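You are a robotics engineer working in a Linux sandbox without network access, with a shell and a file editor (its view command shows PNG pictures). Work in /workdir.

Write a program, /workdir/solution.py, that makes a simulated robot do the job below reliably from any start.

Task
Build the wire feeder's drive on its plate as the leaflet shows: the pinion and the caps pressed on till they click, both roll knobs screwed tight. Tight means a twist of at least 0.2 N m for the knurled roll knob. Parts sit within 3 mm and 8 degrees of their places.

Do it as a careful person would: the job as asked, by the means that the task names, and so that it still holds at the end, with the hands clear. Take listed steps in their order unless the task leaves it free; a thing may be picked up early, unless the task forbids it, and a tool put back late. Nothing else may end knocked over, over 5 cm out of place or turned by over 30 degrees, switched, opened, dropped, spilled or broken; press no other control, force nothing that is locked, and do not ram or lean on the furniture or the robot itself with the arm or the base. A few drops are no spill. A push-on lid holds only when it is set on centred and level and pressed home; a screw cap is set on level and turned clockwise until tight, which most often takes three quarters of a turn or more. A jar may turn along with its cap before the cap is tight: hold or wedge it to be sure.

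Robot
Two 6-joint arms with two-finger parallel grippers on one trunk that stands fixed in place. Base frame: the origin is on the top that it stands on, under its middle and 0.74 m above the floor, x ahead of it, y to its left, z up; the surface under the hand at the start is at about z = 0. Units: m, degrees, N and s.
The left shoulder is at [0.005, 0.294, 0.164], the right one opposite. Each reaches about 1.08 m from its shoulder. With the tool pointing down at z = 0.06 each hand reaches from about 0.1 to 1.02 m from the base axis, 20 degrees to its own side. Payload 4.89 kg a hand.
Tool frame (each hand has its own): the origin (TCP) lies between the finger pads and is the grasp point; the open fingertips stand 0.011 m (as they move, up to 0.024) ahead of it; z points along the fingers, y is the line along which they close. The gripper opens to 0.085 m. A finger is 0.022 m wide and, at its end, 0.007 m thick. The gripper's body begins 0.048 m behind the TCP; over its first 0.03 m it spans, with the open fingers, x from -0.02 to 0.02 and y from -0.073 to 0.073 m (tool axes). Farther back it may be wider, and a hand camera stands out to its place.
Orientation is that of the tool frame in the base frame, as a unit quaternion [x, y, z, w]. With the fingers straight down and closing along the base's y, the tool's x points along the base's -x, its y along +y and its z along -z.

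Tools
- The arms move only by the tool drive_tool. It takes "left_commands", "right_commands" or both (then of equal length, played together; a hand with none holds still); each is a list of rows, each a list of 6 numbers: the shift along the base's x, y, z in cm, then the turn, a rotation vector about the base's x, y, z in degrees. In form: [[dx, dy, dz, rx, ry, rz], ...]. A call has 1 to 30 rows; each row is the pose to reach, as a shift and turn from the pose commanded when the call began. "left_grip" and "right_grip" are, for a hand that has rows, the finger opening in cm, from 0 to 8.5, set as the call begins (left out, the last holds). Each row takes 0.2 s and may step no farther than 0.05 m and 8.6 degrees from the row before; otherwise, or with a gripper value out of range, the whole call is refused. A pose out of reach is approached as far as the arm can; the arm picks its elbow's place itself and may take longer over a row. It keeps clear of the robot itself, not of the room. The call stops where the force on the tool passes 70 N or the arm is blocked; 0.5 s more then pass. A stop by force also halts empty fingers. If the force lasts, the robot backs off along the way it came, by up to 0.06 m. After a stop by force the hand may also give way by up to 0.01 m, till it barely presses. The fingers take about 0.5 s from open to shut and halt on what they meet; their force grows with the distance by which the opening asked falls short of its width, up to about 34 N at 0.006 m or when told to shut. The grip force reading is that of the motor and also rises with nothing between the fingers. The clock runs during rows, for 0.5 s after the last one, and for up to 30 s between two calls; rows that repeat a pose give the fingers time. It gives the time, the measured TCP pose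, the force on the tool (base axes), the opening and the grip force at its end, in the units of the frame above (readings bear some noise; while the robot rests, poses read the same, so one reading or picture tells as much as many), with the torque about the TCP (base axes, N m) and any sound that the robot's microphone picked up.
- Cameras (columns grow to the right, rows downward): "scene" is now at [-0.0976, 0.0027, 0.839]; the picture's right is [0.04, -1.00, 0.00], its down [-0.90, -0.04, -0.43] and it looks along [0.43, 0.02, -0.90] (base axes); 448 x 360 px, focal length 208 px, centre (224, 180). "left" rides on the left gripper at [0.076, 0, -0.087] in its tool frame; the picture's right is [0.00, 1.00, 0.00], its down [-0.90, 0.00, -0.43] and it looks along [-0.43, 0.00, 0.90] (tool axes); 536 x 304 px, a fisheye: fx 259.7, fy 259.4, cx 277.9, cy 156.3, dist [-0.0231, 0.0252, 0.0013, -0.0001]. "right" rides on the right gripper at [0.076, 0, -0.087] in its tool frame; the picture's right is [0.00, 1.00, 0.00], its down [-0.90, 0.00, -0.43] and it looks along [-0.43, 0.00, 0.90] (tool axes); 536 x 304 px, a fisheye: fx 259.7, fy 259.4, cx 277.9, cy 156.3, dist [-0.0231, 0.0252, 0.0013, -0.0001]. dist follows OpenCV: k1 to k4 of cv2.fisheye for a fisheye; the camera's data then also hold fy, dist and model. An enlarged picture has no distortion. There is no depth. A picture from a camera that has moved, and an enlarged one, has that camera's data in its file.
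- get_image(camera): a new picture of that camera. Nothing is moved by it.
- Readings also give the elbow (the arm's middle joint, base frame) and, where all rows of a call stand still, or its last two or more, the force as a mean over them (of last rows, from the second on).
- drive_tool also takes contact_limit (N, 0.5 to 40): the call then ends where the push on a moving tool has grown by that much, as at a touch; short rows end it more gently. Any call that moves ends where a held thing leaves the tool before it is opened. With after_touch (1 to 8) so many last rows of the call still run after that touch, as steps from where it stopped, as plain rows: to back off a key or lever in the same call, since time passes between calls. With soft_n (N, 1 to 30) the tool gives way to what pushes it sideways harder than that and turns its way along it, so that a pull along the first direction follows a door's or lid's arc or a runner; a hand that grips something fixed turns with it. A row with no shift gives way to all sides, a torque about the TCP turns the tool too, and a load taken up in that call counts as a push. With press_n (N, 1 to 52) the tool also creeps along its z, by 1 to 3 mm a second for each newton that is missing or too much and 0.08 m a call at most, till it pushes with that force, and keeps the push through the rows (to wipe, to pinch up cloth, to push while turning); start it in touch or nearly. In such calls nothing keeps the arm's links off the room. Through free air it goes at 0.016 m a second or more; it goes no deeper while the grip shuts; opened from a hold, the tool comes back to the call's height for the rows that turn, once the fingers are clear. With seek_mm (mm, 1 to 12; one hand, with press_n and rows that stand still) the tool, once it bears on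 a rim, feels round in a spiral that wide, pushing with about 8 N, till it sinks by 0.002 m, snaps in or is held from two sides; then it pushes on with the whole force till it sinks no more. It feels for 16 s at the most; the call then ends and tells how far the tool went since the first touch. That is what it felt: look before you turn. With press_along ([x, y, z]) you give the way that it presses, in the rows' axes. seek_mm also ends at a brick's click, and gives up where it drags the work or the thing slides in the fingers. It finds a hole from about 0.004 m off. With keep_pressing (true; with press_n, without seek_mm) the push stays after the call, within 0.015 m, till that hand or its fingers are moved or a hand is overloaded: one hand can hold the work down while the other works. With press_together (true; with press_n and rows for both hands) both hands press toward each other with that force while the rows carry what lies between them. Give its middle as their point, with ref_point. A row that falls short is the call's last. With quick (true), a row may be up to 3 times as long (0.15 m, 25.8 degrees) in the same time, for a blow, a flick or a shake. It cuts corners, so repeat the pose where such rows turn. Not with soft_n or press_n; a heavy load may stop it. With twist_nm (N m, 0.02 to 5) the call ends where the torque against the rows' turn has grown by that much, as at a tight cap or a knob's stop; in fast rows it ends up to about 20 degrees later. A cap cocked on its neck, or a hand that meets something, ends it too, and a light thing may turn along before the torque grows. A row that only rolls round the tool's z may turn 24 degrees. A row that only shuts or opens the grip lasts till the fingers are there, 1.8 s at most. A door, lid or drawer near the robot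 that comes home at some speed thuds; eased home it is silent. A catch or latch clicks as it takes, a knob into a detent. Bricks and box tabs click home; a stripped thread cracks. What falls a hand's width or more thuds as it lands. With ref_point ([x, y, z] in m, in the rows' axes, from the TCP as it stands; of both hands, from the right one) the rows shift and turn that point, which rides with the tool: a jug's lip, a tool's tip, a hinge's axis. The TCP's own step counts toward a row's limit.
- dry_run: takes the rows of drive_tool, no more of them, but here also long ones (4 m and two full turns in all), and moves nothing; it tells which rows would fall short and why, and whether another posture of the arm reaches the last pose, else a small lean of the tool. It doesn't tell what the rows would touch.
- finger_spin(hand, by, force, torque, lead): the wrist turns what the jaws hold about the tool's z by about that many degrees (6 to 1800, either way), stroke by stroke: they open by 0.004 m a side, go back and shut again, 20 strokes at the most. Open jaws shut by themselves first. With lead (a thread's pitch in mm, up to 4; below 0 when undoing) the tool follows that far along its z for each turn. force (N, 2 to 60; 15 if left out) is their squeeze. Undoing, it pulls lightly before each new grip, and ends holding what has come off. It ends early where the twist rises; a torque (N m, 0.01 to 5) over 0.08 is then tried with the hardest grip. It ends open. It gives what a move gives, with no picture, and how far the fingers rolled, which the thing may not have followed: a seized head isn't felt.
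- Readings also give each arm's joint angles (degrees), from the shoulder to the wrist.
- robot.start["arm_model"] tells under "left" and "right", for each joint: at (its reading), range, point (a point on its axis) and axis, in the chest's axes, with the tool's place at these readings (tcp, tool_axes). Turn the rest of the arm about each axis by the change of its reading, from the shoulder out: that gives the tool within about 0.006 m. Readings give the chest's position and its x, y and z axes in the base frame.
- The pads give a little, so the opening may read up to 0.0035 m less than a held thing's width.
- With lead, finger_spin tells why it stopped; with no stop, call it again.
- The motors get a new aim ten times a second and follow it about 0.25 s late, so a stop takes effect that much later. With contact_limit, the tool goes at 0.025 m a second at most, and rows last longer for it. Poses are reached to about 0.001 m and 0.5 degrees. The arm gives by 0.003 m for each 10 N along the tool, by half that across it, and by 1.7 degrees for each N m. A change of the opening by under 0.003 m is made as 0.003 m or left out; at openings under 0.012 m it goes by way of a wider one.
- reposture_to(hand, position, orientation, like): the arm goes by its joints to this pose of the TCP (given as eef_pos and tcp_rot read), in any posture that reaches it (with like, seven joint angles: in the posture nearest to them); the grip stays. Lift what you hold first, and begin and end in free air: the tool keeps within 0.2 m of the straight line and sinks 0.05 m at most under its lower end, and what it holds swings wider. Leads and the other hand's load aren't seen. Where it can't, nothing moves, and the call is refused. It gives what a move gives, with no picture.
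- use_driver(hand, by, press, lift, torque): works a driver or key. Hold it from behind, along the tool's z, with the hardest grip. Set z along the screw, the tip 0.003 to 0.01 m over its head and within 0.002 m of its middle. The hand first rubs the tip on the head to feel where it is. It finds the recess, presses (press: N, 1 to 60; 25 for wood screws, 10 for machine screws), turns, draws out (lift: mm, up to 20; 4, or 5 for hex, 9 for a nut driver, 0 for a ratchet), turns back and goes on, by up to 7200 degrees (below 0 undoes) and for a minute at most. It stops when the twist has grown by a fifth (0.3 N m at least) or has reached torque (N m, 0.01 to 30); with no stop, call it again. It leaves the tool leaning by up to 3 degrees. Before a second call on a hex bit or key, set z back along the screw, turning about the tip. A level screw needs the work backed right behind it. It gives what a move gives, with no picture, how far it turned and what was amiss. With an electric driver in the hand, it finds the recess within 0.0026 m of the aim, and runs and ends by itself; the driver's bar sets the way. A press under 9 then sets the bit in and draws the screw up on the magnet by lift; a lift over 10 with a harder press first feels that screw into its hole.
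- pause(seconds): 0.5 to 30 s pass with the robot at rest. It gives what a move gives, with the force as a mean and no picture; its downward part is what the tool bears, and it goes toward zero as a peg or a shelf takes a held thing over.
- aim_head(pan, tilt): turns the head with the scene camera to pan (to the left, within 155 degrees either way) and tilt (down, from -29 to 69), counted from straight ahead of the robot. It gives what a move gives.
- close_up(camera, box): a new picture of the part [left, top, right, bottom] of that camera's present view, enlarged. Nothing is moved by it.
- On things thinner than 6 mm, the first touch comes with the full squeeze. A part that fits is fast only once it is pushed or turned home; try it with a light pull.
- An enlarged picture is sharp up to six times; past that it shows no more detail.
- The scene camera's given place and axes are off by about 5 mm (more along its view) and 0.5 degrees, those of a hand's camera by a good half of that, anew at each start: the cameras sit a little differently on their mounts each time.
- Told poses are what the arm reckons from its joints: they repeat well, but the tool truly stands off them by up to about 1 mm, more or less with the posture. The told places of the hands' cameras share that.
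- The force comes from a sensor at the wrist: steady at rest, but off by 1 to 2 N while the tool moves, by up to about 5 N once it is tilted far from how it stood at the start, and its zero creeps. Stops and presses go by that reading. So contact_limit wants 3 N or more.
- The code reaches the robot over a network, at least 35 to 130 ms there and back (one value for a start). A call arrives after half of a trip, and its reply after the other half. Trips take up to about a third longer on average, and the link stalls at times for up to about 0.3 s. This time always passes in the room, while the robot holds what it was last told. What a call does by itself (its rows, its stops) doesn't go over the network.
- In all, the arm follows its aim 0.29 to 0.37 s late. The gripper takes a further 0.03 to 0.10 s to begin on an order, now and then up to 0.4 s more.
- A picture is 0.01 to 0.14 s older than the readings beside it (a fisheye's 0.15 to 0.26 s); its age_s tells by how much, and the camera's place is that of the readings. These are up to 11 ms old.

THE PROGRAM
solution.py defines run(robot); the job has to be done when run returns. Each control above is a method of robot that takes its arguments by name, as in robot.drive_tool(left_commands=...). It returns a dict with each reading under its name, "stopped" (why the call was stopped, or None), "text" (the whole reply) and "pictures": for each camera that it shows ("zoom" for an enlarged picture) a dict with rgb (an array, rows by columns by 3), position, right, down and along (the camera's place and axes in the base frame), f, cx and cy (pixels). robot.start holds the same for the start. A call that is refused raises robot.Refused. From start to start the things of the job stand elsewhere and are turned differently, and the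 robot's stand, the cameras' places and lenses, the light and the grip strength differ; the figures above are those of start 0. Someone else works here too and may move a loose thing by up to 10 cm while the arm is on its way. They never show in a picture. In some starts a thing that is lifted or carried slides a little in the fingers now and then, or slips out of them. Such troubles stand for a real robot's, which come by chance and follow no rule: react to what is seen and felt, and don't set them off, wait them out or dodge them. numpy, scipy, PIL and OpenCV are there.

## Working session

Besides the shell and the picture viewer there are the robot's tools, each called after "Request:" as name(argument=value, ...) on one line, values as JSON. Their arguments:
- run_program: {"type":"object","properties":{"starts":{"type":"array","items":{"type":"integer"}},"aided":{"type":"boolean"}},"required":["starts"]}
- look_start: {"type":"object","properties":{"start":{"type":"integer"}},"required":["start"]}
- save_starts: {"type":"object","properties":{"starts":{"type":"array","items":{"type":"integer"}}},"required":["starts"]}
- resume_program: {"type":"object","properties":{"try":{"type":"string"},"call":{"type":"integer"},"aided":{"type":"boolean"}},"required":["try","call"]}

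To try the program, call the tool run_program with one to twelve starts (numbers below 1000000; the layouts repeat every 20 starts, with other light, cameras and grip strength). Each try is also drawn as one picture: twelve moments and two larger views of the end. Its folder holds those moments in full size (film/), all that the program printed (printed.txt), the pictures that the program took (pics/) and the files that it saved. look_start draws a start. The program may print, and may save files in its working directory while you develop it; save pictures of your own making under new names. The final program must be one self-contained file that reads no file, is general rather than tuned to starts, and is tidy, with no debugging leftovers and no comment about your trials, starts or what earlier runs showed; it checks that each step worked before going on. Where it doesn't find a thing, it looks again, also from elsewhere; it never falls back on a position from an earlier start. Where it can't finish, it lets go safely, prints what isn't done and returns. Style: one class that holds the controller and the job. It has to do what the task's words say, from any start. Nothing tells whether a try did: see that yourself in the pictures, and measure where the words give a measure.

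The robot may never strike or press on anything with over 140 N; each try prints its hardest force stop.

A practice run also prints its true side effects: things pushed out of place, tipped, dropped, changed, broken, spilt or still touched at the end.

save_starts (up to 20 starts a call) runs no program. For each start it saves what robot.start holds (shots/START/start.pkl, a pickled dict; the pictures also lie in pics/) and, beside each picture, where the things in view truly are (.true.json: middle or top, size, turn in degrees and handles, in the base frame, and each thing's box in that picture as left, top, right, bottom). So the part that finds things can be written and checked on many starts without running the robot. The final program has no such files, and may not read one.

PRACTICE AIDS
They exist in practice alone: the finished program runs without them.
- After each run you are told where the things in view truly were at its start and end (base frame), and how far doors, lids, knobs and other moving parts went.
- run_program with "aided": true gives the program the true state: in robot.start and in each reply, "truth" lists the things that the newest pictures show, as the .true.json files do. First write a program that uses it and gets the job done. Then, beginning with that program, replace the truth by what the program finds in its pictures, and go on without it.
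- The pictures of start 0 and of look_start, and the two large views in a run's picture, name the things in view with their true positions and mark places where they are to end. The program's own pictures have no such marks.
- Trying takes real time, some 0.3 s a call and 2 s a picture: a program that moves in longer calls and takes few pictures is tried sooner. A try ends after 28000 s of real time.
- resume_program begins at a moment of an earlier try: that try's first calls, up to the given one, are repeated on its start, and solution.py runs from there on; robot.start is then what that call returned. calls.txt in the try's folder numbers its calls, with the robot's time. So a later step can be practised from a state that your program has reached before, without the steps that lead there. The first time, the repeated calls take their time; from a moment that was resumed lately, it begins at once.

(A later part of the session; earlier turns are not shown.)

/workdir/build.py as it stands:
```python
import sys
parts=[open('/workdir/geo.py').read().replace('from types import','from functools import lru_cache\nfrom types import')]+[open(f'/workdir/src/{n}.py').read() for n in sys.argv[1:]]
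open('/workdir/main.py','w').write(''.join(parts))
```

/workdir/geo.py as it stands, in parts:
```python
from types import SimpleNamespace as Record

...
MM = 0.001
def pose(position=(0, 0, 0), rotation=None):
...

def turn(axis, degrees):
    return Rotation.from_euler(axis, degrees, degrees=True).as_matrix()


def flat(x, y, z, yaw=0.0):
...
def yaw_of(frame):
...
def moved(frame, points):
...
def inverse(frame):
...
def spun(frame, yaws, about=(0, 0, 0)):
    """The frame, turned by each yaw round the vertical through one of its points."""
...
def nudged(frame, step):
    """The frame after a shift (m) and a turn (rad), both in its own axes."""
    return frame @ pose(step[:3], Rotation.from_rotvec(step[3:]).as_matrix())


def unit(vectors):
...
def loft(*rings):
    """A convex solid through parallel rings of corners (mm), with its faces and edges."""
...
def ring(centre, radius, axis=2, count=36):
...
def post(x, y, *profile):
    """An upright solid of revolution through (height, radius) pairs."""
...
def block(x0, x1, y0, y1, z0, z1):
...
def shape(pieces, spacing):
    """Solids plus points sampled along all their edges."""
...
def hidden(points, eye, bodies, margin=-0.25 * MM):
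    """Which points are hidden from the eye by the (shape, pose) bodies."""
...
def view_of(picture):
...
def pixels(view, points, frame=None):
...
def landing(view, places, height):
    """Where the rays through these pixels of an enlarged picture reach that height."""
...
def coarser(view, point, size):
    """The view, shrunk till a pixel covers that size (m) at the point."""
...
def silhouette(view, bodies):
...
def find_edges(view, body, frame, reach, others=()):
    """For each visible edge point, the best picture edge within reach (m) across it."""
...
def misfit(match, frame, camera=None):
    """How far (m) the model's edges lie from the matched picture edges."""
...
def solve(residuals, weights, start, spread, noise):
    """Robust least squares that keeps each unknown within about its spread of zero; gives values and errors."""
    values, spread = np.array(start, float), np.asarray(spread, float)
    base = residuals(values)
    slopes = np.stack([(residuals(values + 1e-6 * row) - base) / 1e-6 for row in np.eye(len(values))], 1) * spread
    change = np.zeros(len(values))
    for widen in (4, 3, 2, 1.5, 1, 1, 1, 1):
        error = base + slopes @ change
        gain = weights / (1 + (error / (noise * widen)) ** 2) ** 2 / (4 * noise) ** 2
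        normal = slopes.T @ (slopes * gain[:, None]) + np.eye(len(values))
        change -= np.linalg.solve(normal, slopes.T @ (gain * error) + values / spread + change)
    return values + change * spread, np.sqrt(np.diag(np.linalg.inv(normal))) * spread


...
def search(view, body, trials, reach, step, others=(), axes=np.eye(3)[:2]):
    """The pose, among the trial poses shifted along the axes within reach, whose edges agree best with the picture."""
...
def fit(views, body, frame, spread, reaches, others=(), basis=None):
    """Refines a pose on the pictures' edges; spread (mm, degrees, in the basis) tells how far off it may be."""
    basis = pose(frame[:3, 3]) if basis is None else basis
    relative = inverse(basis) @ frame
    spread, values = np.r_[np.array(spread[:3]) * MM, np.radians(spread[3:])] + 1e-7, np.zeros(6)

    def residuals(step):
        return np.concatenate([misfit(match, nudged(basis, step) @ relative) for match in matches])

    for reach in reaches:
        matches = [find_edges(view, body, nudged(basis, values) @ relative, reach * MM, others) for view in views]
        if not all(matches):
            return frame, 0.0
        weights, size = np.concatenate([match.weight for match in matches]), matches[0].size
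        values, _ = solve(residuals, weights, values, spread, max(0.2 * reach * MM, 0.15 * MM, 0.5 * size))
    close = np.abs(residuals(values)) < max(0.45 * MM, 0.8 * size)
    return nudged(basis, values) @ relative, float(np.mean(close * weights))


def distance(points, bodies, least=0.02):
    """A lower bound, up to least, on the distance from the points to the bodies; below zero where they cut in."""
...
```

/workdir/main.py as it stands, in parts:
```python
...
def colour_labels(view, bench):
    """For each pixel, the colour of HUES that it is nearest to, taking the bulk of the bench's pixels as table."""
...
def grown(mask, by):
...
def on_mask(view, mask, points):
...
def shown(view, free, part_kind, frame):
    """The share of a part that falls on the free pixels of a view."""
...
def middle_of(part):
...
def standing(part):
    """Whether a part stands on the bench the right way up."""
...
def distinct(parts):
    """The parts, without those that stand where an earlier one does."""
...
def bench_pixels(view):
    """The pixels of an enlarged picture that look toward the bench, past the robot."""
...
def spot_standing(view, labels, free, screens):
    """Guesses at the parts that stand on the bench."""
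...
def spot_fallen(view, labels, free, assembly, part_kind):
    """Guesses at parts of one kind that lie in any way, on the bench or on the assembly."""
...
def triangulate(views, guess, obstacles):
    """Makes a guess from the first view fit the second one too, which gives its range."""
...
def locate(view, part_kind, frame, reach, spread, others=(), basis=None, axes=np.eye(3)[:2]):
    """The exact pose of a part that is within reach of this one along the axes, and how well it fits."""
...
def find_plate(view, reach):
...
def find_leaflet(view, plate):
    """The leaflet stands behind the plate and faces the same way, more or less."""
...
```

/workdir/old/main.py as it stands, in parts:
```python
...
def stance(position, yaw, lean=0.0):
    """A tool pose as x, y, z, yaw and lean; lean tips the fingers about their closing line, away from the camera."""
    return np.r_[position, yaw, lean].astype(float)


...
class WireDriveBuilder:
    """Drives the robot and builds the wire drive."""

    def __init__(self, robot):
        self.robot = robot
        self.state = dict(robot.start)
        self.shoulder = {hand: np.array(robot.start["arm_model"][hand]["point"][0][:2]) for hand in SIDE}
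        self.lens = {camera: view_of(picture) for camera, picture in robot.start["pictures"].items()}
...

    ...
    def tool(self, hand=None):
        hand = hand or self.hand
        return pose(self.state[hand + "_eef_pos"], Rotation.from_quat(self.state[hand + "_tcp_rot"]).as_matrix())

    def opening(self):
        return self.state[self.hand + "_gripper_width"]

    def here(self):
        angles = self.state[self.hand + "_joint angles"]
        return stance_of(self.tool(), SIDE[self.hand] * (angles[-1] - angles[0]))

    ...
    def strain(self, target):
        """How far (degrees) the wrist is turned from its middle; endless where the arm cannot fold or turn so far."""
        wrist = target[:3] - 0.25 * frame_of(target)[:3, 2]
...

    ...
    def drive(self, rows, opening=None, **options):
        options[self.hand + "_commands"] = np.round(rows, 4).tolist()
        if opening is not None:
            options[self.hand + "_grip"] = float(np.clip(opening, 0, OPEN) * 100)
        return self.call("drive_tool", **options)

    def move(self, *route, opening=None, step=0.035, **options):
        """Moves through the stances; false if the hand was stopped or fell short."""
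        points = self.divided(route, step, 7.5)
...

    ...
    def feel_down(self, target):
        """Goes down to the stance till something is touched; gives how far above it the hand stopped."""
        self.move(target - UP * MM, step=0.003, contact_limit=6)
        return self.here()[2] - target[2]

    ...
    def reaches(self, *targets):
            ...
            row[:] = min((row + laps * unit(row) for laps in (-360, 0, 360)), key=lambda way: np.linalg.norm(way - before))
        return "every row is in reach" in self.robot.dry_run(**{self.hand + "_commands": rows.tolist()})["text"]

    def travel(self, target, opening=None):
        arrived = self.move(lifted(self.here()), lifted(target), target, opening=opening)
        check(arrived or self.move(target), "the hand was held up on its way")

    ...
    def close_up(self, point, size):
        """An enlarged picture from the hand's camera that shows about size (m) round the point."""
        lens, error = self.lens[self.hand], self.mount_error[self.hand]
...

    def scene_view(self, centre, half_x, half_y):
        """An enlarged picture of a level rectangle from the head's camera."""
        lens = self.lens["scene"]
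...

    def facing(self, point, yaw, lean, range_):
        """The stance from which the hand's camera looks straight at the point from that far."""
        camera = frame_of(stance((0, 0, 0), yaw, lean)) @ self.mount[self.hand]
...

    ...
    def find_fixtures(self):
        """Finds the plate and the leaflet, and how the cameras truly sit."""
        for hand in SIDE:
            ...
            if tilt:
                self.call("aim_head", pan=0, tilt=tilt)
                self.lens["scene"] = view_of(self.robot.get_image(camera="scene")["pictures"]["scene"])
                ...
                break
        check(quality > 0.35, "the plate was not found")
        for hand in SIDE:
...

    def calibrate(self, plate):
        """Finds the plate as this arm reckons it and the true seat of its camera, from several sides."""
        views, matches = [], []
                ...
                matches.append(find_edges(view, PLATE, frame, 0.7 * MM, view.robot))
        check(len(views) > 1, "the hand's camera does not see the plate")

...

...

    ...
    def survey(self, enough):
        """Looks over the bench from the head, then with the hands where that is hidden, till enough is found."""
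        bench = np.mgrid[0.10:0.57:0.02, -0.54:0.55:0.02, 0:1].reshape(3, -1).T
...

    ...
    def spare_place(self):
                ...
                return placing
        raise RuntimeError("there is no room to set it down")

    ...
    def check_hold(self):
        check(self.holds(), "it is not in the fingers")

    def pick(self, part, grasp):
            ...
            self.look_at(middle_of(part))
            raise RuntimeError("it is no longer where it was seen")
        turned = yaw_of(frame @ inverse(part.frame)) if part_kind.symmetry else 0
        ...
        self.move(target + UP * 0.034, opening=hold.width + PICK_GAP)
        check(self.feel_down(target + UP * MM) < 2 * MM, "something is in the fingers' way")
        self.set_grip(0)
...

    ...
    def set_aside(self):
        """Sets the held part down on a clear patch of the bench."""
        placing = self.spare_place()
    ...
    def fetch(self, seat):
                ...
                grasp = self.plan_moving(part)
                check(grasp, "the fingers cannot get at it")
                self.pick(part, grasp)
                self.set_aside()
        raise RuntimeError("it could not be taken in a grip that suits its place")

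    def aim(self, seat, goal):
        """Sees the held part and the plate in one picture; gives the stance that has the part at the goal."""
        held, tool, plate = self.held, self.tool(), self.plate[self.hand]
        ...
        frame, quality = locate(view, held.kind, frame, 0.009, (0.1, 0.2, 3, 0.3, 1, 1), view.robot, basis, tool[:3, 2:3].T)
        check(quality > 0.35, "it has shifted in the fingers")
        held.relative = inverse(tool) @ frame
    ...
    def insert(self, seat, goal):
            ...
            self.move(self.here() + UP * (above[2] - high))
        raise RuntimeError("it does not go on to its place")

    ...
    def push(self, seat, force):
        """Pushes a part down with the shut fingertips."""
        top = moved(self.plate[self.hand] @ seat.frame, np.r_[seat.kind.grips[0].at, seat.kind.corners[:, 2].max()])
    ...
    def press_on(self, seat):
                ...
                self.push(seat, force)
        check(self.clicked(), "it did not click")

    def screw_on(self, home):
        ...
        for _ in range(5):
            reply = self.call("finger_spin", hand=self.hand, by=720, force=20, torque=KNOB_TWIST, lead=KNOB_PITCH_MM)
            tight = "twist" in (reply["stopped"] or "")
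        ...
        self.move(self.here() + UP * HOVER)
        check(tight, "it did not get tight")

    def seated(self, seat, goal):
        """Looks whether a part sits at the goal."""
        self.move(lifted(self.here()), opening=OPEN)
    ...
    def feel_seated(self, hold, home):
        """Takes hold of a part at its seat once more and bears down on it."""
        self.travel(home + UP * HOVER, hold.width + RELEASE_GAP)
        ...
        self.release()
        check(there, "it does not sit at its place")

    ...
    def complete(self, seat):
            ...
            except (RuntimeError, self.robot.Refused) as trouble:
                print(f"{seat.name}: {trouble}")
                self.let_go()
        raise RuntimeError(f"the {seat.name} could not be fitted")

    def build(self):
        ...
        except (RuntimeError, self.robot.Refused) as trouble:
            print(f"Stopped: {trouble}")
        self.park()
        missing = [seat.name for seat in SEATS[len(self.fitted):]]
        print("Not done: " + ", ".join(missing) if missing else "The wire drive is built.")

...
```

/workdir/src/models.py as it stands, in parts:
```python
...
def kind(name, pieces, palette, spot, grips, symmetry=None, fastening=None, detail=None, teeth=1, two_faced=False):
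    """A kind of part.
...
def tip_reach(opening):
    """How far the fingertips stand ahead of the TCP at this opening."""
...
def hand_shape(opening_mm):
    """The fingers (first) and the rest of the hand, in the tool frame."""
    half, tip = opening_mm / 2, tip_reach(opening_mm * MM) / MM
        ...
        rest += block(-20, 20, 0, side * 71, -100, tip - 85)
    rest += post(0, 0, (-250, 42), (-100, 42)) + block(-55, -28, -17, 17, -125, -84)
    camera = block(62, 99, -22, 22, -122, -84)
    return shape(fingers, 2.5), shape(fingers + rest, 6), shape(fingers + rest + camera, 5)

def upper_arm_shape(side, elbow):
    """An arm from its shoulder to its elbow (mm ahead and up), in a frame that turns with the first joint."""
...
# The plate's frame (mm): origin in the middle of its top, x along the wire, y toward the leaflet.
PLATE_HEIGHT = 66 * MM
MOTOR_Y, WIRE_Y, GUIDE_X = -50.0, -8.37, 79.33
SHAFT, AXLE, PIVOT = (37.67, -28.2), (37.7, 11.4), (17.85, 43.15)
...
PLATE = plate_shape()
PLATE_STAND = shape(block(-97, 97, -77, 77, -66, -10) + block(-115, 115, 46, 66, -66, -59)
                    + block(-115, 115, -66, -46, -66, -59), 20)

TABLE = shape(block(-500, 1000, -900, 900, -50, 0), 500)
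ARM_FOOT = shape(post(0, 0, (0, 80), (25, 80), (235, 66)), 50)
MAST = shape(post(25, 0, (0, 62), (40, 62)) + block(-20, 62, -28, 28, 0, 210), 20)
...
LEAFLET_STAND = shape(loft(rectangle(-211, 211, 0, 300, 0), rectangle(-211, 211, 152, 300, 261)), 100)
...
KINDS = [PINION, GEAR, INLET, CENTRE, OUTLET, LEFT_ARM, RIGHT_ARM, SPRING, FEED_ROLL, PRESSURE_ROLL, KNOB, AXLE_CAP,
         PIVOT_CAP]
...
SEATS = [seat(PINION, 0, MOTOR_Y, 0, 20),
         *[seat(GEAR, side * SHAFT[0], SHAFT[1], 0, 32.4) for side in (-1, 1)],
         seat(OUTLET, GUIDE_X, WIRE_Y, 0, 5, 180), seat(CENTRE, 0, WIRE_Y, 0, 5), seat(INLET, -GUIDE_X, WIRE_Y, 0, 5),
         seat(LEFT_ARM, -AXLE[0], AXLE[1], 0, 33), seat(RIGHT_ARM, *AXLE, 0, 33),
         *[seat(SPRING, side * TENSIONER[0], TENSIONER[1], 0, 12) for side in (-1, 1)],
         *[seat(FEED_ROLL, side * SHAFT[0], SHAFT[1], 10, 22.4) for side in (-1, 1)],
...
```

```bash
cd /workdir && cat > src/control.py <<'EOF'


SIDE = {"left": 1, "right": -1}
OTHER = {"left": "right", "right": "left"}
OPEN = 0.085
TRAVEL_HEIGHT = 0.165
UP = np.array([0, 0, 1.0, 0, 0])
HOVER = 0.045
PICK_GAP, TIGHT_GAP, RELEASE_GAP = 0.010, 0.005, 0.0035
LEAN_LIMITS = (-65, 45)
KNOB_PITCH_MM, KNOB_TWIST = 1.25, 0.3
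ATTEMPTS = 10


def stance(position, yaw, lean=0.0):
    """A tool pose as x, y, z, yaw and lean; lean tips the fingers about their closing line, away from the camera."""
    return np.r_[position, yaw, lean].astype(float)


def frame_of(target):
    return pose(target[:3], turn("z", target[3]) @ turn("y", 180 - target[4]))


def stance_of(tool, near_yaw):
    yaw = np.degrees(np.arctan2(-tool[0, 1], tool[1, 1]))
    return stance(tool[:3, 3], near_yaw + (yaw - near_yaw + 180) % 360 - 180,
                  np.degrees(np.arctan2(-tool[2, 0], -tool[2, 2])))


def lifted(target):
    """The stance, drawn back along the fingers to the height at which the empty hand travels."""
    fingers = frame_of(target)[:3, 2]
    return stance(target[:3] + fingers * max(0.0, TRAVEL_HEIGHT - target[2]) / fingers[2], *target[3:])


def righting(up):
    """The lean that brings a held part most nearly upright, given its up in the tool's axes, and the tilt left."""
    wanted = np.degrees(np.arctan2(-up[0], -up[2]))
    lean = np.clip((wanted + 190) % 360 - 190, *LEAN_LIMITS)
    return lean, np.degrees(np.arccos(np.clip(frame_of(stance((0, 0, 0), 0, lean))[2, :3] @ up, -1, 1)))


def check(condition, trouble):
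    if not condition:
        raise RuntimeError(trouble)


class WireDriveBuilder:
    """Drives the robot and builds the wire drive."""

    def __init__(self, robot):
        self.robot = robot
        self.state = dict(robot.start)
        self.shoulder = {hand: np.array(robot.start["arm_model"][hand]["point"][0][:2]) for hand in SIDE}
        self.lens = {camera: view_of(picture) for camera, picture in robot.start["pictures"].items()}
        self.mount = {hand: inverse(self.tool(hand)) @ self.lens[hand].frame for hand in SIDE}
        self.mount_error = {hand: np.zeros(6) for hand in SIDE}
        self.scene_error = pose()
        self.hand = "left"
        self.sounds = []
        self.plate = {}
        self.leaflet = []
        self.loose = []
        self.fitted = []
        self.held = None
        self.astray = None
        self.unseen = np.zeros((0, 3))
        self.eyes = []
        self.failed_grasps = []

    # Controller: every motion is made by the working hand while the other one is parked.

    def call(self, control, **arguments):
        reply = getattr(self.robot, control)(**arguments)
        self.state.update(reply)
        self.sounds.append(str(reply.get("heard") or ""))
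        if self.held and self.opening() < 0.003:
            self.held = None
            raise RuntimeError("it slipped out of the fingers")
        return reply

    def tool(self, hand=None):
        hand = hand or self.hand
        return pose(self.state[hand + "_eef_pos"], Rotation.from_quat(self.state[hand + "_tcp_rot"]).as_matrix())

    def opening(self):
        return self.state[self.hand + "_gripper_width"]

    def here(self):
        angles = self.state[self.hand + "_joint angles"]
        return stance_of(self.tool(), SIDE[self.hand] * (angles[-1] - angles[0]))

    def heading(self, position):
        """The yaw of the arm's plane, with the wrist at this position."""
        dx, dy = position[:2] - self.shoulder[self.hand]
        return np.degrees(np.arctan2(dy, dx) + SIDE[self.hand] * np.arcsin(min(0.7, 0.134 / np.hypot(dx, dy))))

    def wrist(self, tool):
        """The middles of the three housings of the wrist, from the hand backward."""
        centre = moved(tool, (0, 0, -0.243))
        sideways = turn("z", self.heading(centre))[:, 1]
        inward = centre + 0.1 * unit(np.cross(sideways, tool[:3, 2]))
        return np.array([centre, inward, inward + 0.127 * SIDE[self.hand] * sideways])

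    def stance_for(self, tool):
        return stance_of(tool, self.heading(moved(tool, (0, 0, -0.243))))

    def strain(self, target):
        """How far (degrees) the wrist is turned from its middle; endless where the arm cannot fold or turn so far."""
        centre = moved(frame_of(target), (0, 0, -0.243))
        turned = abs(target[3] - self.heading(centre))
        return turned if turned < 168 and np.linalg.norm(centre[:2] - self.shoulder[self.hand]) > 0.25 else np.inf

    def room(self, target, opening, obstacles):
        """The clearance that hand and wrist have at this stance."""
        tool = frame_of(target)
        return min(distance(moved(tool, hand_shape(round(opening / MM)).hull), obstacles, 0.008),
                   distance(self.wrist(tool), obstacles, 0.063) - 0.055)

    def raised(self, target):
        """The stance, no lower than hand and load need to pass over the parts, the assembly and the leaflet."""
        tool = frame_of(target)
        points = [moved(tool, hand_shape(round(self.opening() / MM)).hull)]
        points += [self.wrist(tool) + (x, 0, -0.05) for x in (-0.04, 0.04)]
        points += [moved(tool @ self.held.relative, self.held.kind.corners)] if self.held else []
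        points = np.vstack(points)
        floor = np.where(self.over_plate(points, 0.015), ASSEMBLY_HEIGHT + 0.01, 0.043)
        for _, leaflet in self.leaflet:
            x, y, _ = moved(inverse(leaflet), points).T
            floor = np.maximum(floor, (np.abs(x) < 0.235) * np.minimum(1.71 * (y + 0.015), 0.285))
        return target + UP * max(0.0, np.max(floor - points[:, 2]))

    def over_plate(self, points, margin):
        return np.all(np.abs(moved(inverse(self.plate[self.hand]), points)[..., :2]) < PLATE_HALF + margin, -1)

    def divided(self, route, step, swing):
        """Small steps along the route that never cut closer past the arm's foot than its corners do."""
        points, foot = [route[0]], self.shoulder[self.hand]
        for target in route[1:]:
            change = target - points[-1]
            count = int(np.ceil(max(np.linalg.norm(change[:3]) / step, np.hypot(*change[3:]) / swing, 0.1)))
            line = np.linspace(points[-1], target, count + 1)
            radii = np.linalg.norm(line[:, :2] - foot, axis=1, keepdims=True)
            line[:, :2] = foot + (line[:, :2] - foot) * np.maximum(1, min(radii[0, 0], radii[-1, 0], 0.3) / radii)
            points += list(line[1:])
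        return points

    def rows_to(self, targets):
        tool = self.tool()
        turns = Rotation.from_matrix([frame_of(target)[:3, :3] @ tool[:3, :3].T for target in targets])
        return np.hstack([(np.array(targets)[:, :3] - tool[:3, 3]) * 100, turns.as_rotvec(degrees=True)])

    def drive(self, rows, opening=None, **options):
        options[self.hand + "_commands"] = np.round(rows, 4).tolist()
        if opening is not None:
            options[self.hand + "_grip"] = float(np.clip(opening, 0, OPEN) * 100)
        return self.call("drive_tool", **options)

    def move(self, *route, opening=None, step=0.035, **options):
        """Moves through the stances; false if the hand was stopped or fell short."""
        points = self.divided([self.here(), *route], step, 7.5)[1:]
        while points:
            batch, points = points[:22], points[22:]
            reply = self.drive(self.rows_to(batch + ([] if points else batch[-1:])), opening, **options)
            if reply["stopped"] or np.linalg.norm(self.here()[:3] - batch[-1][:3]) > 0.006:
                return False
        return True

    def travel(self, target, opening=None):
        """Goes to the stance over everything that stands in between."""
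        ends = [self.here(), target] if self.held else [lifted(self.here()), lifted(target)]
        line = np.array(self.divided(ends, 0.03, 7))
        heights = np.pad([self.raised(way)[2] for way in line], 1, mode="edge")
        line[:, 2] = np.maximum.reduce([heights[:-2], heights[1:-1], heights[2:]])
        arrived = self.move(ends[0], *line, ends[1], target, opening=opening)
        almost = not self.state["stopped"] and np.linalg.norm(self.here()[:3] - target[:3]) < 0.03
        check(arrived or almost and self.move(target), "the hand was held up on its way")

    def settle(self, target):
        for _ in range(3):
            error = np.abs(self.here() - target)
            if np.all(error < (0.2 * MM, 0.2 * MM, 0.8 * MM, 0.3, 0.3)):
                break
            self.move(target)

    def feel_down(self, target):
        """Goes down to the stance till something is touched; gives how far above it the hand stopped."""
        self.move(target - UP * MM, step=0.003, contact_limit=6)
        return self.here()[2] - target[2]

    def press(self, force, **options):
        self.drive(np.zeros((8, 6)), press_n=force, press_along=[0, 0, -1], **options)

    def set_grip(self, opening):
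        self.drive(np.zeros((3, 6)), opening)

    def reaches(self, *targets):
        """Whether the arm can take up these stances in turn, well clear of the leaflet."""
        if any(self.room(way, OPEN, self.leaflet) < 0.007 for target in targets for way in (target + UP * HOVER, lifted(target))):
            return False
        route = [lifted(self.here())] + [way for target in targets for way in (lifted(target), target, lifted(target))]
        rows = self.rows_to(self.divided([self.here(), *route[:-1]], 1.0, 60)[1:])
        for before, row in zip(rows[:-1, 3:], rows[1:, 3:]):
            row[:] = min((row + laps * unit(row) for laps in (-360, 0, 360)), key=lambda way: np.linalg.norm(way - before))
        return "every row is in reach" in self.robot.dry_run(**{self.hand + "_commands": rows.tolist()})["text"]

    def park(self):
        place = stance((0.40, SIDE[self.hand] * 0.42, 0.33), 0)
        if np.linalg.norm(self.here()[:3] - place[:3]) > 0.01:
            self.move(*([self.raised(lifted(self.here() + UP * 0.02))] if self.plate else []), place)

    def work_with(self, hand):
        if hand != self.hand:
            self.park()
            self.hand = hand

    def nearer_hand(self, point):
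        return min(SIDE, key=lambda hand: np.linalg.norm(point[:2] - self.shoulder[hand]) - 0.1 * (hand == self.hand))

    # Seeing

    def close_up(self, point, size):
        """An enlarged picture from the hand's camera that shows about size (m) round the point."""
        lens, error = self.lens[self.hand], self.mount_error[self.hand]
        camera = nudged(self.tool() @ self.mount[self.hand], error)
        height, width = lens.rgb.shape[:2]
        half = int(np.clip(lens.focal[0] * np.arctan(size / 2 / np.linalg.norm(point - camera[:3, 3])),
                           width / 12, height / 2))
        u, v = np.clip(pixels(lens, point, camera), half, (width - half, height - half)).astype(int).tolist()
        reply = self.robot.close_up(camera=self.hand, box=[u - half, v - half, u + half, v + half])
        view = view_of(reply["pictures"]["zoom"])
        view.told, view.frame = view.frame, nudged(view.frame, error)
        view.robot = [(hand_shape(round(self.opening() / MM)), self.tool())]
        return view

    def scene_view(self, centre, half_x, half_y):
        """An enlarged picture of a level rectangle from the head's camera."""
        lens = self.lens["scene"]
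        size = np.array(lens.rgb.shape[1::-1])
        corners = pixels(lens, [np.add(centre, (x, y, 0)) for x in (-half_x, half_x) for y in (-half_y, half_y)])
        half = min(0.5, np.max(np.ptp(corners, axis=0) / size) / 2) * size
        middle = np.clip((corners.min(0) + corners.max(0)) / 2, half, size - half)
        reply = self.robot.close_up(camera="scene", box=np.r_[middle - half, middle + half].astype(int).tolist())
        view = view_of(reply["pictures"]["zoom"])
        view.frame = self.scene_error @ view.frame
        for hand, side in SIDE.items():
            arm = flat(*self.shoulder[hand], 0, -side * self.state[hand + "_joint angles"][0])
            view.robot.append((upper_arm_shape(side, moved(inverse(arm), self.state[hand + "_elbow"])[::2] / MM), arm))
        return view

    def facing(self, point, yaw, lean, range_):
        """The stance from which the hand's camera looks straight at the point from that far."""
        camera = frame_of(stance((0, 0, 0), yaw, lean)) @ self.mount[self.hand]
        return stance(point - camera[:3, 2] * range_ - camera[:3, 3], yaw, lean)

    def fitted_bodies(self):
        return [(seat.kind.body, self.plate[self.hand] @ seat.frame) for seat in self.fitted]

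    def assembly(self):
        return [(PLATE, self.plate[self.hand]), (PLATE_STAND, self.plate[self.hand])] + self.fitted_bodies()

    def surroundings(self):
        return [(MAST, pose())] + self.leaflet + [(ARM_FOOT, flat(*foot, 0)) for foot in self.shoulder.values()]

    def fixtures(self):
        return self.assembly() + self.surroundings()

    def obstacles(self, but=None):
        return self.fixtures() + [(TABLE, pose())] + [(part.kind.body, part.frame) for part in self.loose if part is not but]

    def find_fixtures(self):
        """Finds the plate and the leaflet, and how the cameras truly sit."""
        for hand in SIDE:
            self.hand = hand
            self.park()
        for tilt, reach, half in ((None, 0.16, 0.3), (64, 0.24, 0.36), (56, 0.3, 0.45)):
            if tilt:
                self.call("aim_head", pan=0, tilt=tilt)
                self.lens["scene"] = view_of(self.robot.get_image(camera="scene")["pictures"]["scene"])
            seen, quality = find_plate(self.scene_view((0.42, 0, 0.08), 0.27, half), reach)
            if quality > 0.35:
                break
        check(quality > 0.35, "the plate was not found")
        self.plate = {hand: seen for hand in SIDE}
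        for hand in SIDE:
            self.work_with(hand)
            self.calibrate(self.plate[OTHER[hand]])
        self.park()
        plate = self.plate[self.hand]
        self.scene_error = plate @ inverse(seen)
        self.leaflet = [(LEAFLET_STAND, find_leaflet(self.scene_view(moved(plate, (0, 0.24, 0.05)), 0.2, 0.38), plate))]

    def calibrate(self, plate):
        """Finds the plate as this arm reckons it and the true seat of its camera, from several sides."""
        views, matches = [], []
        for yaw, lean, range_ in ((0, -22, 0.25), (50, 0, 0.23), (-30, 18, 0.21), (-110, 0, 0.23)):
            self.travel(self.facing(plate[:3, 3], yaw * SIDE[self.hand], lean, range_), OPEN)
            view = self.close_up(plate[:3, 3], 0.22)
            frame, _ = search(view, PLATE, spun(plate, (-2, 0, 2)), 0.01 if views else 0.02, 0.002)
            frame, quality = fit([view], PLATE, frame, (5, 5, 5, 1, 1, 2), (4, 3, 2, 1.2, 0.8))
            if quality > 0.3:
                plate = plate if views else flat(*frame[:2, 3], PLATE_HEIGHT, yaw_of(frame))
                views.append(view)
                matches.append(find_edges(view, PLATE, frame, 0.7 * MM))
        check(len(views) > 1, "the hand's camera does not see the plate")

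        def residuals(values):
            frame, mount, sways = nudged(plate, values[:6]), values[6:12], values[12:].reshape(-1, 6)
            return np.concatenate([misfit(match, frame, nudged(nudged(view.told, mount), sway))
                                   for match, view, sway in zip(matches, views, sways)])

        spread = np.r_[0.01, 0.01, 0.002, 0.002, 0.002, 0.05, [0.004] * 3, [0.008] * 3,
                       ([0.0002] * 3 + [0.0004] * 3) * len(views)]
        values, weights = np.zeros(len(spread)), np.concatenate([match.weight for match in matches])
        for noise in (3, 1, 0.3, 0.15):
            values = solve(residuals, weights, values, spread, noise * MM)
        self.plate[self.hand], self.mount_error[self.hand] = nudged(plate, values[:6]), values[6:12]

    def observe(self, view):
        """Brings the list of loose parts up to date with a view; gives its guesses at the part that is astray."""
        view = coarser(view, landing(view, view.centre, 0), 0.8 * MM)
        in_sight = bench_pixels(view) & ~grown(silhouette(view, self.surroundings()), 1)
        bench = in_sight & ~grown(silhouette(view, self.assembly()), 1)
        if bench.sum() < 500:
            return []
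        labels = colour_labels(view, bench)
        fallen = list(spot_fallen(view, labels, in_sight, self.assembly(), self.astray)) if self.astray else []
        found = [part for part in [*spot_standing(view, labels, bench, self.fixtures()), *fallen] if part.score > 0.42]
        hidden_parts = [part for part in self.loose if shown(view, bench, part.kind, part.frame) < 0.97]
        self.loose = distinct(sorted(found + hidden_parts, key=lambda part: -part.score - 0.2 * any(part is new for new in found)))
        self.unseen = self.unseen[~on_mask(view, ~grown(~bench, 22), self.unseen)]
        return sorted(fallen, key=lambda part: -part.score)

    def look_at(self, point):
        """Looks round a point with the nearer hand's camera, from a fresh side from which little of it is hidden."""
        self.work_with(self.nearer_hand(point))
        point = np.r_[point[:2], (PLATE_HEIGHT + 0.02) * self.over_plate(point, -0.004)]
        patch = point + np.vstack([ring((0, 0, 2), radius, count=12) for radius in (20, 40)]) * MM
        outward = np.degrees(np.arctan2(*(point[:2] - self.shoulder[self.hand])[::-1]))
        fixtures, choices = self.fixtures(), []
        for yaw, lean in product(range(-160, 161, 40), (0, -12, -28, -45, -58)):
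            target = self.facing(point, outward + yaw, lean, 0.29)
            if np.isfinite(self.strain(target)):
                eye = (frame_of(target) @ self.mount[self.hand])[:3, 3]
                stale = sum(np.exp(-np.sum((eye - earlier) ** 2) / 0.12 ** 2) for earlier in self.eyes[-3:])
                choices.append((hidden(patch, eye, fixtures).mean() + 0.4 * stale + abs(yaw) / 2000 + abs(lean + 12) / 1000, target))
        for _, target in sorted(choices, key=lambda choice: choice[0])[:25]:
            if self.room(target, OPEN, fixtures) > 0.007 and self.reaches(target):
                self.travel(target, OPEN)
                view = self.close_up(point, 0.28)
                view.guesses = self.observe(view)
                self.eyes.append(view.frame[:3, 3])
                return view
        return None

    def survey(self, enough, likely=(0.2, 0)):
        """Looks over the bench from the head, then with the hands where that is hidden, till enough is found."""
        spots, fixtures = np.mgrid[0.10:0.57:0.02, -0.54:0.55:0.02, 0:1].reshape(3, -1).T, self.fixtures()
        self.unseen = spots = spots[[distance([spot + (0, 0, 0.01)], fixtures) > 0.012 for spot in spots]]
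        self.park()
        for x, y in sorted(product((0.22, 0.47), (-0.42, -0.14, 0.14, 0.42)), key=lambda tile: np.hypot(*np.subtract(tile, likely))):
            if not enough():
                self.observe(self.scene_view((x, y, 0), 0.15, 0.17))
        for _ in range(2):
            for x in (-0.05, 0.05):
                if self.astray and not enough():
                    self.look_at(moved(self.plate[self.hand], (x, 0, 0)))
            for _ in range(16):
                if len(self.unseen) and not enough():
                    gaps = np.linalg.norm(self.unseen[:, None] - self.unseen, axis=2)
                    best = np.argmax(np.sum(gaps < 0.09, 1) / (0.3 + np.linalg.norm(self.unseen[:, :2] - likely, axis=1)) ** 2)
                    spot, self.unseen = self.unseen[best], self.unseen[gaps[best] > 0.05]
                    self.look_at(spot)
            self.unseen = spots

    def known(self, part_kind):
        return [part for part in self.loose if part.kind is part_kind]

    def accounted_for(self, part_kind):
        return len(self.known(part_kind)) >= sum(seat.kind is part_kind for seat in SEATS[len(self.fitted):])

    def forget(self, part):
        self.loose = [other for other in self.loose if other is not part]

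    def examine(self, part, first):
        """Looks from a second side at a part that may have fallen; gives it as it lies, or None if it is not there."""
        point = middle_of(part)
        second = self.look_at(point)
        check(second, "it cannot be looked at")
        poses = [triangulate(pair, guess, self.fixtures() + [(TABLE, pose())]) for pair in ([first, second], [second, first])
                 for guess in [guess for guess in pair[0].guesses if np.linalg.norm(middle_of(guess) - point) < 0.035][:6]]
        self.loose = [other for other in self.loose if np.linalg.norm(middle_of(other) - point) > 0.035 or other.kind is not part.kind]
        part = max(poses, key=lambda found: found.score, default=None)
        if part is None or part.score < 0.3:
            return None
        if standing(part):
            part.frame = flat(*part.frame[:2, 3], 0, yaw_of(part.frame))
        self.loose = distinct([part] + self.loose)
        return part

    def find(self, part_kind):
        """The part of this kind that is to be taken next, freshly seen from near."""
        for _ in range(6):
            if not self.known(part_kind):
                self.astray = part_kind
                self.survey(lambda: self.known(part_kind))
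            if not self.known(part_kind):
                break
            point = middle_of(min(self.known(part_kind),
                                  key=lambda part: (standing(part), np.linalg.norm(middle_of(part) - self.here()[:3]))))
            for _ in range(2):
                view = self.look_at(point)
                part = min(self.known(part_kind), key=lambda part: np.linalg.norm(middle_of(part) - point), default=None)
                if view and part and np.linalg.norm(middle_of(part) - point) < 0.12:
                    part = self.examine(part, view) if self.astray else part
                    if part:
                        return part
                    break
        raise LookupError(f"no {part_kind.name} is to be seen")

    # Planning

    def clearance(self, grasp, part):
        """The room that the hand has on its way down to a grasp and while it shuts."""
        others, least = self.obstacles(but=part), np.inf
        everything, opening = others + [(part.kind.body, part.frame)], grasp.hold.width + grasp.gap
        for height, width, obstacles in ((0, opening, everything), (0, grasp.hold.width, [(TABLE, pose())]),
                                         (0.012, opening, everything), (HOVER, OPEN, others)):
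            if least > -MM:
                least = min(least, self.room(grasp.stance + UP * height, width, obstacles))
        return least

    def upright_grasps(self, part):
        """The ways to take a standing part from straight above, best first."""
        grasps = []
        for rank, hold in enumerate(part.kind.grips):
            point = moved(part.frame, hold.tips) + (0, 0, tip_reach(hold.width))
            for yaw in range(0, 360, 10) if hold.closing is None else yaw_of(part.frame) + hold.closing + np.array([-90, 90]):
                target = self.stance_for(frame_of(stance(point, yaw)))
                grasp = Record(hold=hold, stance=target, gap=PICK_GAP, relative=inverse(frame_of(target)) @ part.frame)
                if np.isfinite(self.strain(target)) and (clear := self.clearance(grasp, part)) > MM:
                    grasp.merit = min(clear / MM, 4) - 2 * rank - self.strain(target) / 100 - self.misgiving(target)
                    grasps.append(grasp)
        return sorted(grasps, key=lambda grasp: -grasp.merit)

    def any_grasps(self, part):
        """The ways to take a part however it lies; those by which it can be set upright have the most merit."""
        up = part.frame[:3, 2]
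        for rank, hold in enumerate(part.kind.grips):
            line = up if hold.closing is None else part.frame[:3, :3] @ turn("z", hold.closing)[:, 0]
            for yaw in np.degrees(np.arctan2(line[1], line[0])) + np.arange(0, 360, 10):
                skew = np.degrees(np.arcsin(min(1, abs(line @ turn("z", yaw)[:, 1]))))
                skew = skew if hold.closing is None else 90 - skew
                for lean in (0, 15, -15, 28, -28, 37, -40, 45, -50, -60) if skew < 25 else ():
                    tool = frame_of(stance(moved(part.frame, hold.centre), yaw, lean)) @ pose((0, 0, -tip_reach(hold.width)))
                    target, (final_lean, tilt) = self.stance_for(tool), righting(up @ tool[:3, :3])
                    merit = -(rank + skew / 8 + tilt / 8 + (lean ** 2 + final_lean ** 2) / 1800
                              + self.strain(target) / 100 + self.misgiving(target))
                    for aside, depth, gap in product((0, 6, -6), (8, 5, 2.5), (PICK_GAP, TIGHT_GAP)) if np.isfinite(merit) else ():
                        yield Record(hold=hold, gap=gap, stance=np.r_[moved(tool, (aside * MM, 0, depth * MM)), target[3:]],
                                     merit=merit + depth / 5 - abs(aside) / 6 - (gap < PICK_GAP))

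    def misgiving(self, target):
        """Counts against a grasp that is like one that has failed."""
        return 1.5 * sum(np.all(np.abs(target - failed) < (0.02, 0.02, 0.02, 25, 12)) for failed in self.failed_grasps)

    def placings(self, grasp, goals, obstacles):
        """The ways to bring a part, held by this grasp, to one of the goal poses, best first."""
        ways = []
        for goal in goals:
            target = self.stance_for(goal @ inverse(grasp.relative))
            if np.isfinite(self.strain(target)):
                clear = self.room(target, grasp.hold.width + RELEASE_GAP, obstacles)
                ways.append(Record(goal=goal, stance=target, clear=clear, merit=2 * min(clear / MM, 3) - self.strain(target) / 100))
        return sorted(ways, key=lambda way: -way.merit)

    def seatings(self, grasp, seat):
        goals = spun(self.plate[self.hand] @ seat.frame, np.arange(0, 360, seat.kind.symmetry or 2))
        return self.placings(grasp, goals, self.fixtures())

    def plan_fitting(self, part, seat):
        """An upright grasp that also suits the seat; None if there is none."""
        grasps = self.upright_grasps(part) if standing(part) else []
        plans = [(grasp, way) for grasp in (grasps if part.kind.symmetry else grasps[:3])
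                 for way in self.seatings(grasp, seat)[:2] if way.clear > -0.3 * MM]
        return next((grasp for grasp, way in sorted(plans, key=lambda plan: -plan[0].merit - plan[1].merit)[:6]
                     if self.reaches(grasp.stance, way.stance)), None)

    def plan_moving(self, part):
        """The best grasp, leaning if need be, by which a part can be put in a better place; None if there is none."""
        best, out_of_reach = None, set()
        for grasp in sorted(self.any_grasps(part), key=lambda grasp: -grasp.merit):
            attitude = tuple(grasp.stance[3:])
            if best and grasp.merit < best.merit:
                break
            if attitude not in out_of_reach and (clear := self.clearance(grasp, part)) > -MM:
                grasp.merit -= 0.4 * max(0.0, 4 - clear / MM) + 4 * max(0.0, 1.5 - clear / MM)
                if best is None or grasp.merit > best.merit:
                    if self.reaches(grasp.stance):
                        best = grasp
                    else:
                        out_of_reach.add(attitude)
        return best

    def spare_place(self):
        """How to set the held part down, as upright as may be, on a clear patch of the bench well within reach."""
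        held, obstacles = self.held, self.obstacles()
        things = [body for body in obstacles if body[0] is not TABLE]
        spots = [moved(flat(*self.shoulder[self.hand], 0, -SIDE[self.hand] * angle), (radius, 0, 0))
                 for radius in np.arange(0.3, 0.47, 0.02) for angle in range(-12, 80, 4)]
        spots.sort(key=lambda spot: 0.03 * np.linalg.norm(spot - self.here()[:3]) - distance([spot + (0, 0, 0.008)], things, 0.08))
        for share, spot in product((1, 0.8, 0.5), spots[:12]):
            tool = frame_of(stance((0, 0, 0), 0, share * righting(held.relative[:3, 2])[0]))
            frame = tool @ held.relative
            lowest = min(moved(frame, held.kind.corners)[:, 2].min(), moved(tool, hand_shape(round(self.opening() / MM)).hull)[:, 2].min())
            goal = pose(spot - np.r_[moved(frame, held.kind.middle)[:2], lowest]) @ frame
            for way in self.placings(held, spun(goal, np.arange(0, 360, 20), held.kind.middle), obstacles)[:3]:
                if way.clear > 0 and self.reaches(way.stance):
                    return way
        raise RuntimeError("there is no room to set it down")

    # The job

    def pick(self, part, grasp):
        part_kind, hold, upright = part.kind, grasp.hold, standing(part)
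        self.travel(grasp.stance + UP * HOVER, OPEN)
        view = self.close_up(middle_of(part), 2 * part_kind.radius + 0.04)
        frame, quality = locate(view, part_kind, part.frame, 0.009, (3, 3, 0.3, 0, 0, 4) if upright else (3, 3, 0.5, 3, 3, 4),
                                self.fixtures(), pose(middle_of(part)))
        self.forget(part)
        self.eyes.clear()
        self.failed_grasps.append(grasp.stance)
        check(quality > 0.35, "it is no longer where it was seen")
        turned = yaw_of(frame @ inverse(part.frame)) if part_kind.symmetry else 0
        target = grasp.stance + np.r_[moved(frame, hold.centre) - moved(part.frame, hold.centre), turned, 0]
        self.move(target + UP * 0.034, opening=hold.width + grasp.gap)
        check(self.feel_down(target + UP * MM) < 2 * MM, "something is in the fingers' way")
        self.set_grip(0)
        if abs(self.opening() - hold.width) > (0.005 if upright else 0.6 * hold.width):
            self.release()
            raise RuntimeError("it is not in the fingers")
        self.held = Record(kind=part_kind, hold=hold, relative=inverse(self.tool()) @ frame)
        if not self.move(self.here() + UP * HOVER, **({} if upright else {"contact_limit": 15})):
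            self.release()
            raise RuntimeError("it is caught on something")
        self.failed_grasps.pop()

    def release(self, gap=RELEASE_GAP):
        self.held = None
        self.set_grip(self.opening() + gap)
        self.move(self.here() + UP * HOVER)

    def set_aside(self):
        """Sets the held part down on a clear patch of the bench."""
        way = self.spare_place()
        self.travel(self.raised(way.stance))
        self.feel_down(way.stance - UP * 0.005)
        self.loose.append(Record(kind=self.held.kind, frame=way.goal, score=0.0))
        self.release(PICK_GAP)

    def let_go(self):
        """Leaves the hand empty and clear."""
        if self.held:
            self.move(self.raised(self.here()), contact_limit=15)
            self.set_aside()
        self.move(self.raised(self.here()))

    def fetch(self, seat):
        """Takes a part for the seat, first setting it up in the open if it cannot be taken the right way."""
        for _ in range(6):
            part = self.find(seat.kind)
            self.work_with(self.nearer_hand(middle_of(part)))
            if grasp := self.plan_fitting(part, seat):
                return self.pick(part, grasp)
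            if not (grasp := self.plan_moving(part)):
                self.work_with(OTHER[self.hand])
                grasp = self.plan_moving(part)
            check(grasp, "the fingers cannot get at it")
            self.pick(part, grasp)
            self.set_aside()
        raise RuntimeError("it could not be taken in a grip that suits its place")

    def aim(self, goal):
        """Sees the held part and the plate in one picture; gives the stance that has the part at the goal."""
        held, tool, plate = self.held, self.tool(), self.plate[self.hand]
        basis = tool @ pose(moved(held.relative, held.hold.centre))
        frame, play = tool @ held.relative, 2.5
        if held.hold.closing is not None:
            askew = (yaw_of(frame) - self.here()[3] + 45) % 90 - 45
            frame, play = spun(frame, [-askew], held.hold.centre)[0], 0.2
        view = self.close_up(moved(frame, held.kind.middle), 0.1)
        frame, quality = locate(view, held.kind, frame, 0.009, (0.15, 1, 3, 0.3, 0.7, play), (), basis, tool[:3, 1:3].T)
        check(quality > 0.35, "it has shifted in the fingers")
        held.relative = inverse(tool) @ frame
        if not held.kind.symmetry:
            goal = flat(*goal[:3, 3], yaw_of(frame))
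        return stance_of(self.plate_shift(view, held.kind, frame) @ goal @ inverse(held.relative), self.here()[3])

    def plate_shift(self, view, part_kind, frame):
        """What takes the plate from where the arm reckons it to where a view shows it, past a part with this pose."""
        plate = self.plate[self.hand]
        seen, _ = fit([view], PLATE, plate, (0.7, 0.7, 0.4, 0.05, 0.05, 0.15), (1.2, 0.8, 0.6),
                      [(part_kind.body, frame)] + self.fitted_bodies())
        return seen @ inverse(plate)

    def insert(self, seat):
        """Lowers the held part on to its pin or into its pocket; gives its pose there and the stance for that."""
        ways = self.seatings(self.held, seat)
        way = next((way for way in ways[:6] if way.clear > -1.5 * MM and self.reaches(way.stance)), None)
        check(way, "its place cannot be reached in this grip")
        home, above = way.stance, UP * (seat.entry + 0.006)
        slack = {None: 2.0, "press": 4.0, "screw": 9.5}[seat.kind.fastening] * MM
        self.travel(self.raised(home + above))
        for feeling in ({}, {"seek_mm": 3}, {"seek_mm": 5}):
            self.move(home + above + UP * 0.004, contact_limit=6)
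            home = self.aim(way.goal)
            self.settle(home + above)
            high, before = self.feel_down(home), np.inf
            while slack < high < before - MM:
                self.press(10, **feeling)
                high, before, feeling = self.here()[2] - home[2], high, {}
            if high <= slack:
                return way.goal, home
            self.move(self.here() + UP * (above[2] - high))
        raise RuntimeError("it does not go on to its place")

    def clicked(self):
        return any("snap" in sound or "click" in sound for sound in self.sounds)

    def push(self, seat, force):
        """Pushes a part down with the shut fingertips."""
        top = moved(self.plate[self.hand] @ seat.frame, (0, 0, seat.kind.corners[:, 2].max()))
        target = stance(top + (0, 0, tip_reach(0)), self.here()[3])
        self.travel(target + UP * (seat.entry + 0.01), 0)
        self.feel_down(target - UP * 0.003)
        self.press(force)
        self.move(self.here() + UP * 0.02)

    def press_on(self, seat):
        self.press(30)
        self.release()
        for force in (40, 50):
            if not self.clicked():
                self.push(seat, force)
        check(self.clicked(), "it did not click")

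    def screw_on(self, home):
        self.press(5)
        self.held = None
        for _ in range(5):
            reply = self.call("finger_spin", hand=self.hand, by=720, force=20, torque=KNOB_TWIST, lead=KNOB_PITCH_MM)
            tight = "twist" in (reply["stopped"] or "")
            if tight:
                break
            if self.here()[2] < home[2]:
                self.move(self.here() + UP * (home[2] - self.here()[2]))
        self.move(self.here() + UP * HOVER)
        check(tight, "it did not get tight")

    def seated(self, seat, goal):
        """Looks whether a part sits at the goal."""
        self.move(lifted(self.here()), opening=OPEN)
        view = self.close_up(moved(goal, seat.kind.middle), 2 * seat.kind.radius + 0.06)
        shift = self.plate_shift(view, seat.kind, goal)
        others = [(body, shift @ frame) for body, frame in self.assembly()]
        frame, quality = locate(view, seat.kind, shift @ goal, 0, (0.5, 0.5, 2, 1, 1, 4), others, axes=np.eye(3)[2:])
        return quality > 0.45 and np.linalg.norm((frame - shift @ goal)[:3, 3]) < 2.8 * MM

    def feel_seated(self, hold, home):
        """Takes hold of a part at its seat once more and bears down on it."""
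        self.travel(home + UP * HOVER, hold.width + RELEASE_GAP)
        there = self.feel_down(home + UP * MM) < 2 * MM
        if there:
            self.set_grip(0)
            there = abs(self.opening() - hold.width) < 0.002
        if there:
            self.press(15)
            there = self.here()[2] - home[2] < 0.003
        self.release()
        check(there, "it does not sit at its place")

    def install(self, seat):
        self.fetch(seat)
        hold = self.held.hold
        self.sounds.clear()
        goal, home = self.insert(seat)
        if seat.kind.fastening == "press":
            self.press_on(seat)
        elif seat.kind.fastening == "screw":
            self.screw_on(home)
        else:
            self.release()
        if not self.seated(seat, goal):
            self.feel_seated(hold, home)
        self.fitted.append(seat)

    def recover(self, part_kind):
        """After a step that went wrong: empties the hand, and looks for the part if it has gone astray."""
        place = moved(self.tool(), (0, 0, 0.02))
        self.let_go()
        if not self.accounted_for(part_kind):
            self.astray = part_kind
            self.look_at(place)
        if not self.accounted_for(part_kind):
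            self.survey(lambda: self.accounted_for(part_kind), place[:2])

    def complete(self, seat):
        if self.astray is not seat.kind:
            self.astray = None
        for attempt in range(ATTEMPTS):
            try:
                if attempt:
                    self.recover(seat.kind)
                return self.install(seat)
            except (RuntimeError, self.robot.Refused) as trouble:
                print(f"{seat.name}: {trouble}")
        raise LookupError(f"the {seat.name} could not be fitted")

    def build(self):
        try:
            self.find_fixtures()
            self.survey(lambda: all(self.accounted_for(part_kind) for part_kind in KINDS))
            for seat in SEATS:
                self.complete(seat)
        except (LookupError, RuntimeError, self.robot.Refused) as trouble:
            print(f"Stopped: {trouble}")
        with suppress(RuntimeError, self.robot.Refused):
            if self.held:
                self.let_go()
        self.held = None
        self.park()
        missing = [seat.name for seat in SEATS[len(self.fitted):]]
        print("Not done: " + ", ".join(missing) if missing else "The wire drive is built.")


def run(robot):
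    WireDriveBuilder(robot).build()
EOF
python - <<'EOF'
s=open('/workdir/src/models.py').read()
def rep(a,b):
    global s
    assert a in s,a
    s=s.replace(a,b)
rep('''    """The fingers (first) and the rest of the hand, in the tool frame."""''','''    """The hand in the tool frame; its hull is a cloud of points that takes in the camera too."""''')
rep('''    camera = block(62, 99, -22, 22, -122, -84)
    return shape(fingers, 2.5), shape(fingers + rest, 6), shape(fingers + rest + camera, 5)''','''    hand = shape(fingers + rest, 50)
    hand.hull = np.vstack([shape(fingers, 2.5).points, shape(rest + block(62, 99, -22, 22, -122, -84), 8).points])
    return hand''')
rep('''rest += post(0, 0, (-250, 42), (-100, 42))''','''rest += loft(*[ring((0, 0, z), 43, count=12) for z in (-200, -100)])''')
rep('''PLATE_HEIGHT = 66 * MM
''','''PLATE_HEIGHT, ASSEMBLY_HEIGHT, PLATE_HALF = 66 * MM, 108 * MM, np.array([101.1, 80.9]) * MM
''')
rep('''TABLE = shape(block(-500, 1000, -900, 900, -50, 0), 500)''','''TABLE = shape(block(-500, 1000, -900, 900, -50, -1.5), 500)''')
open('/workdir/src/models.py','w').write(s)
s=open('/workdir/geo.py').read()
rep('''"""Robust least squares that keeps each unknown within about its spread of zero; gives values and errors."""''','''"""Robust least squares that keeps each unknown within about its spread of zero."""''')
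rep('''    return values + change * spread, np.sqrt(np.diag(np.linalg.inv(normal))) * spread''','''    return values + change * spread''')
rep('''values, _ = solve(''','''values = solve(''')
rep('''from types import SimpleNamespace as Record''','''from contextlib import suppress
from functools import lru_cache
from itertools import product
from types import SimpleNamespace as Record''')
rep('''def turn(axis, degrees):
    return Rotation.from_euler(axis, degrees, degrees=True).as_matrix()''','''def turn(axis, degrees):
    return cv2.Rodrigues(np.eye(3)["xyz".index(axis)] * np.radians(degrees))[0]''')
rep('''Rotation.from_rotvec(step[3:]).as_matrix()''','''cv2.Rodrigues(step[3:])[0]''')
open('/workdir/geo.py','w').write(s)
open('/workdir/build.py','w').write('''import sys
parts=[open('/workdir/geo.py').read()]+[open(f'/workdir/src/{n}.py').read() for n in sys.argv[1:] or ('models','vision','control')]
open('/workdir/main.py','w').write(''.join(parts))
''')
EOF
python build.py && python -c "
from main import *
print(len(hand_shape(30).hull), len(PLATE.solids))"
```

```text
1252 30
```

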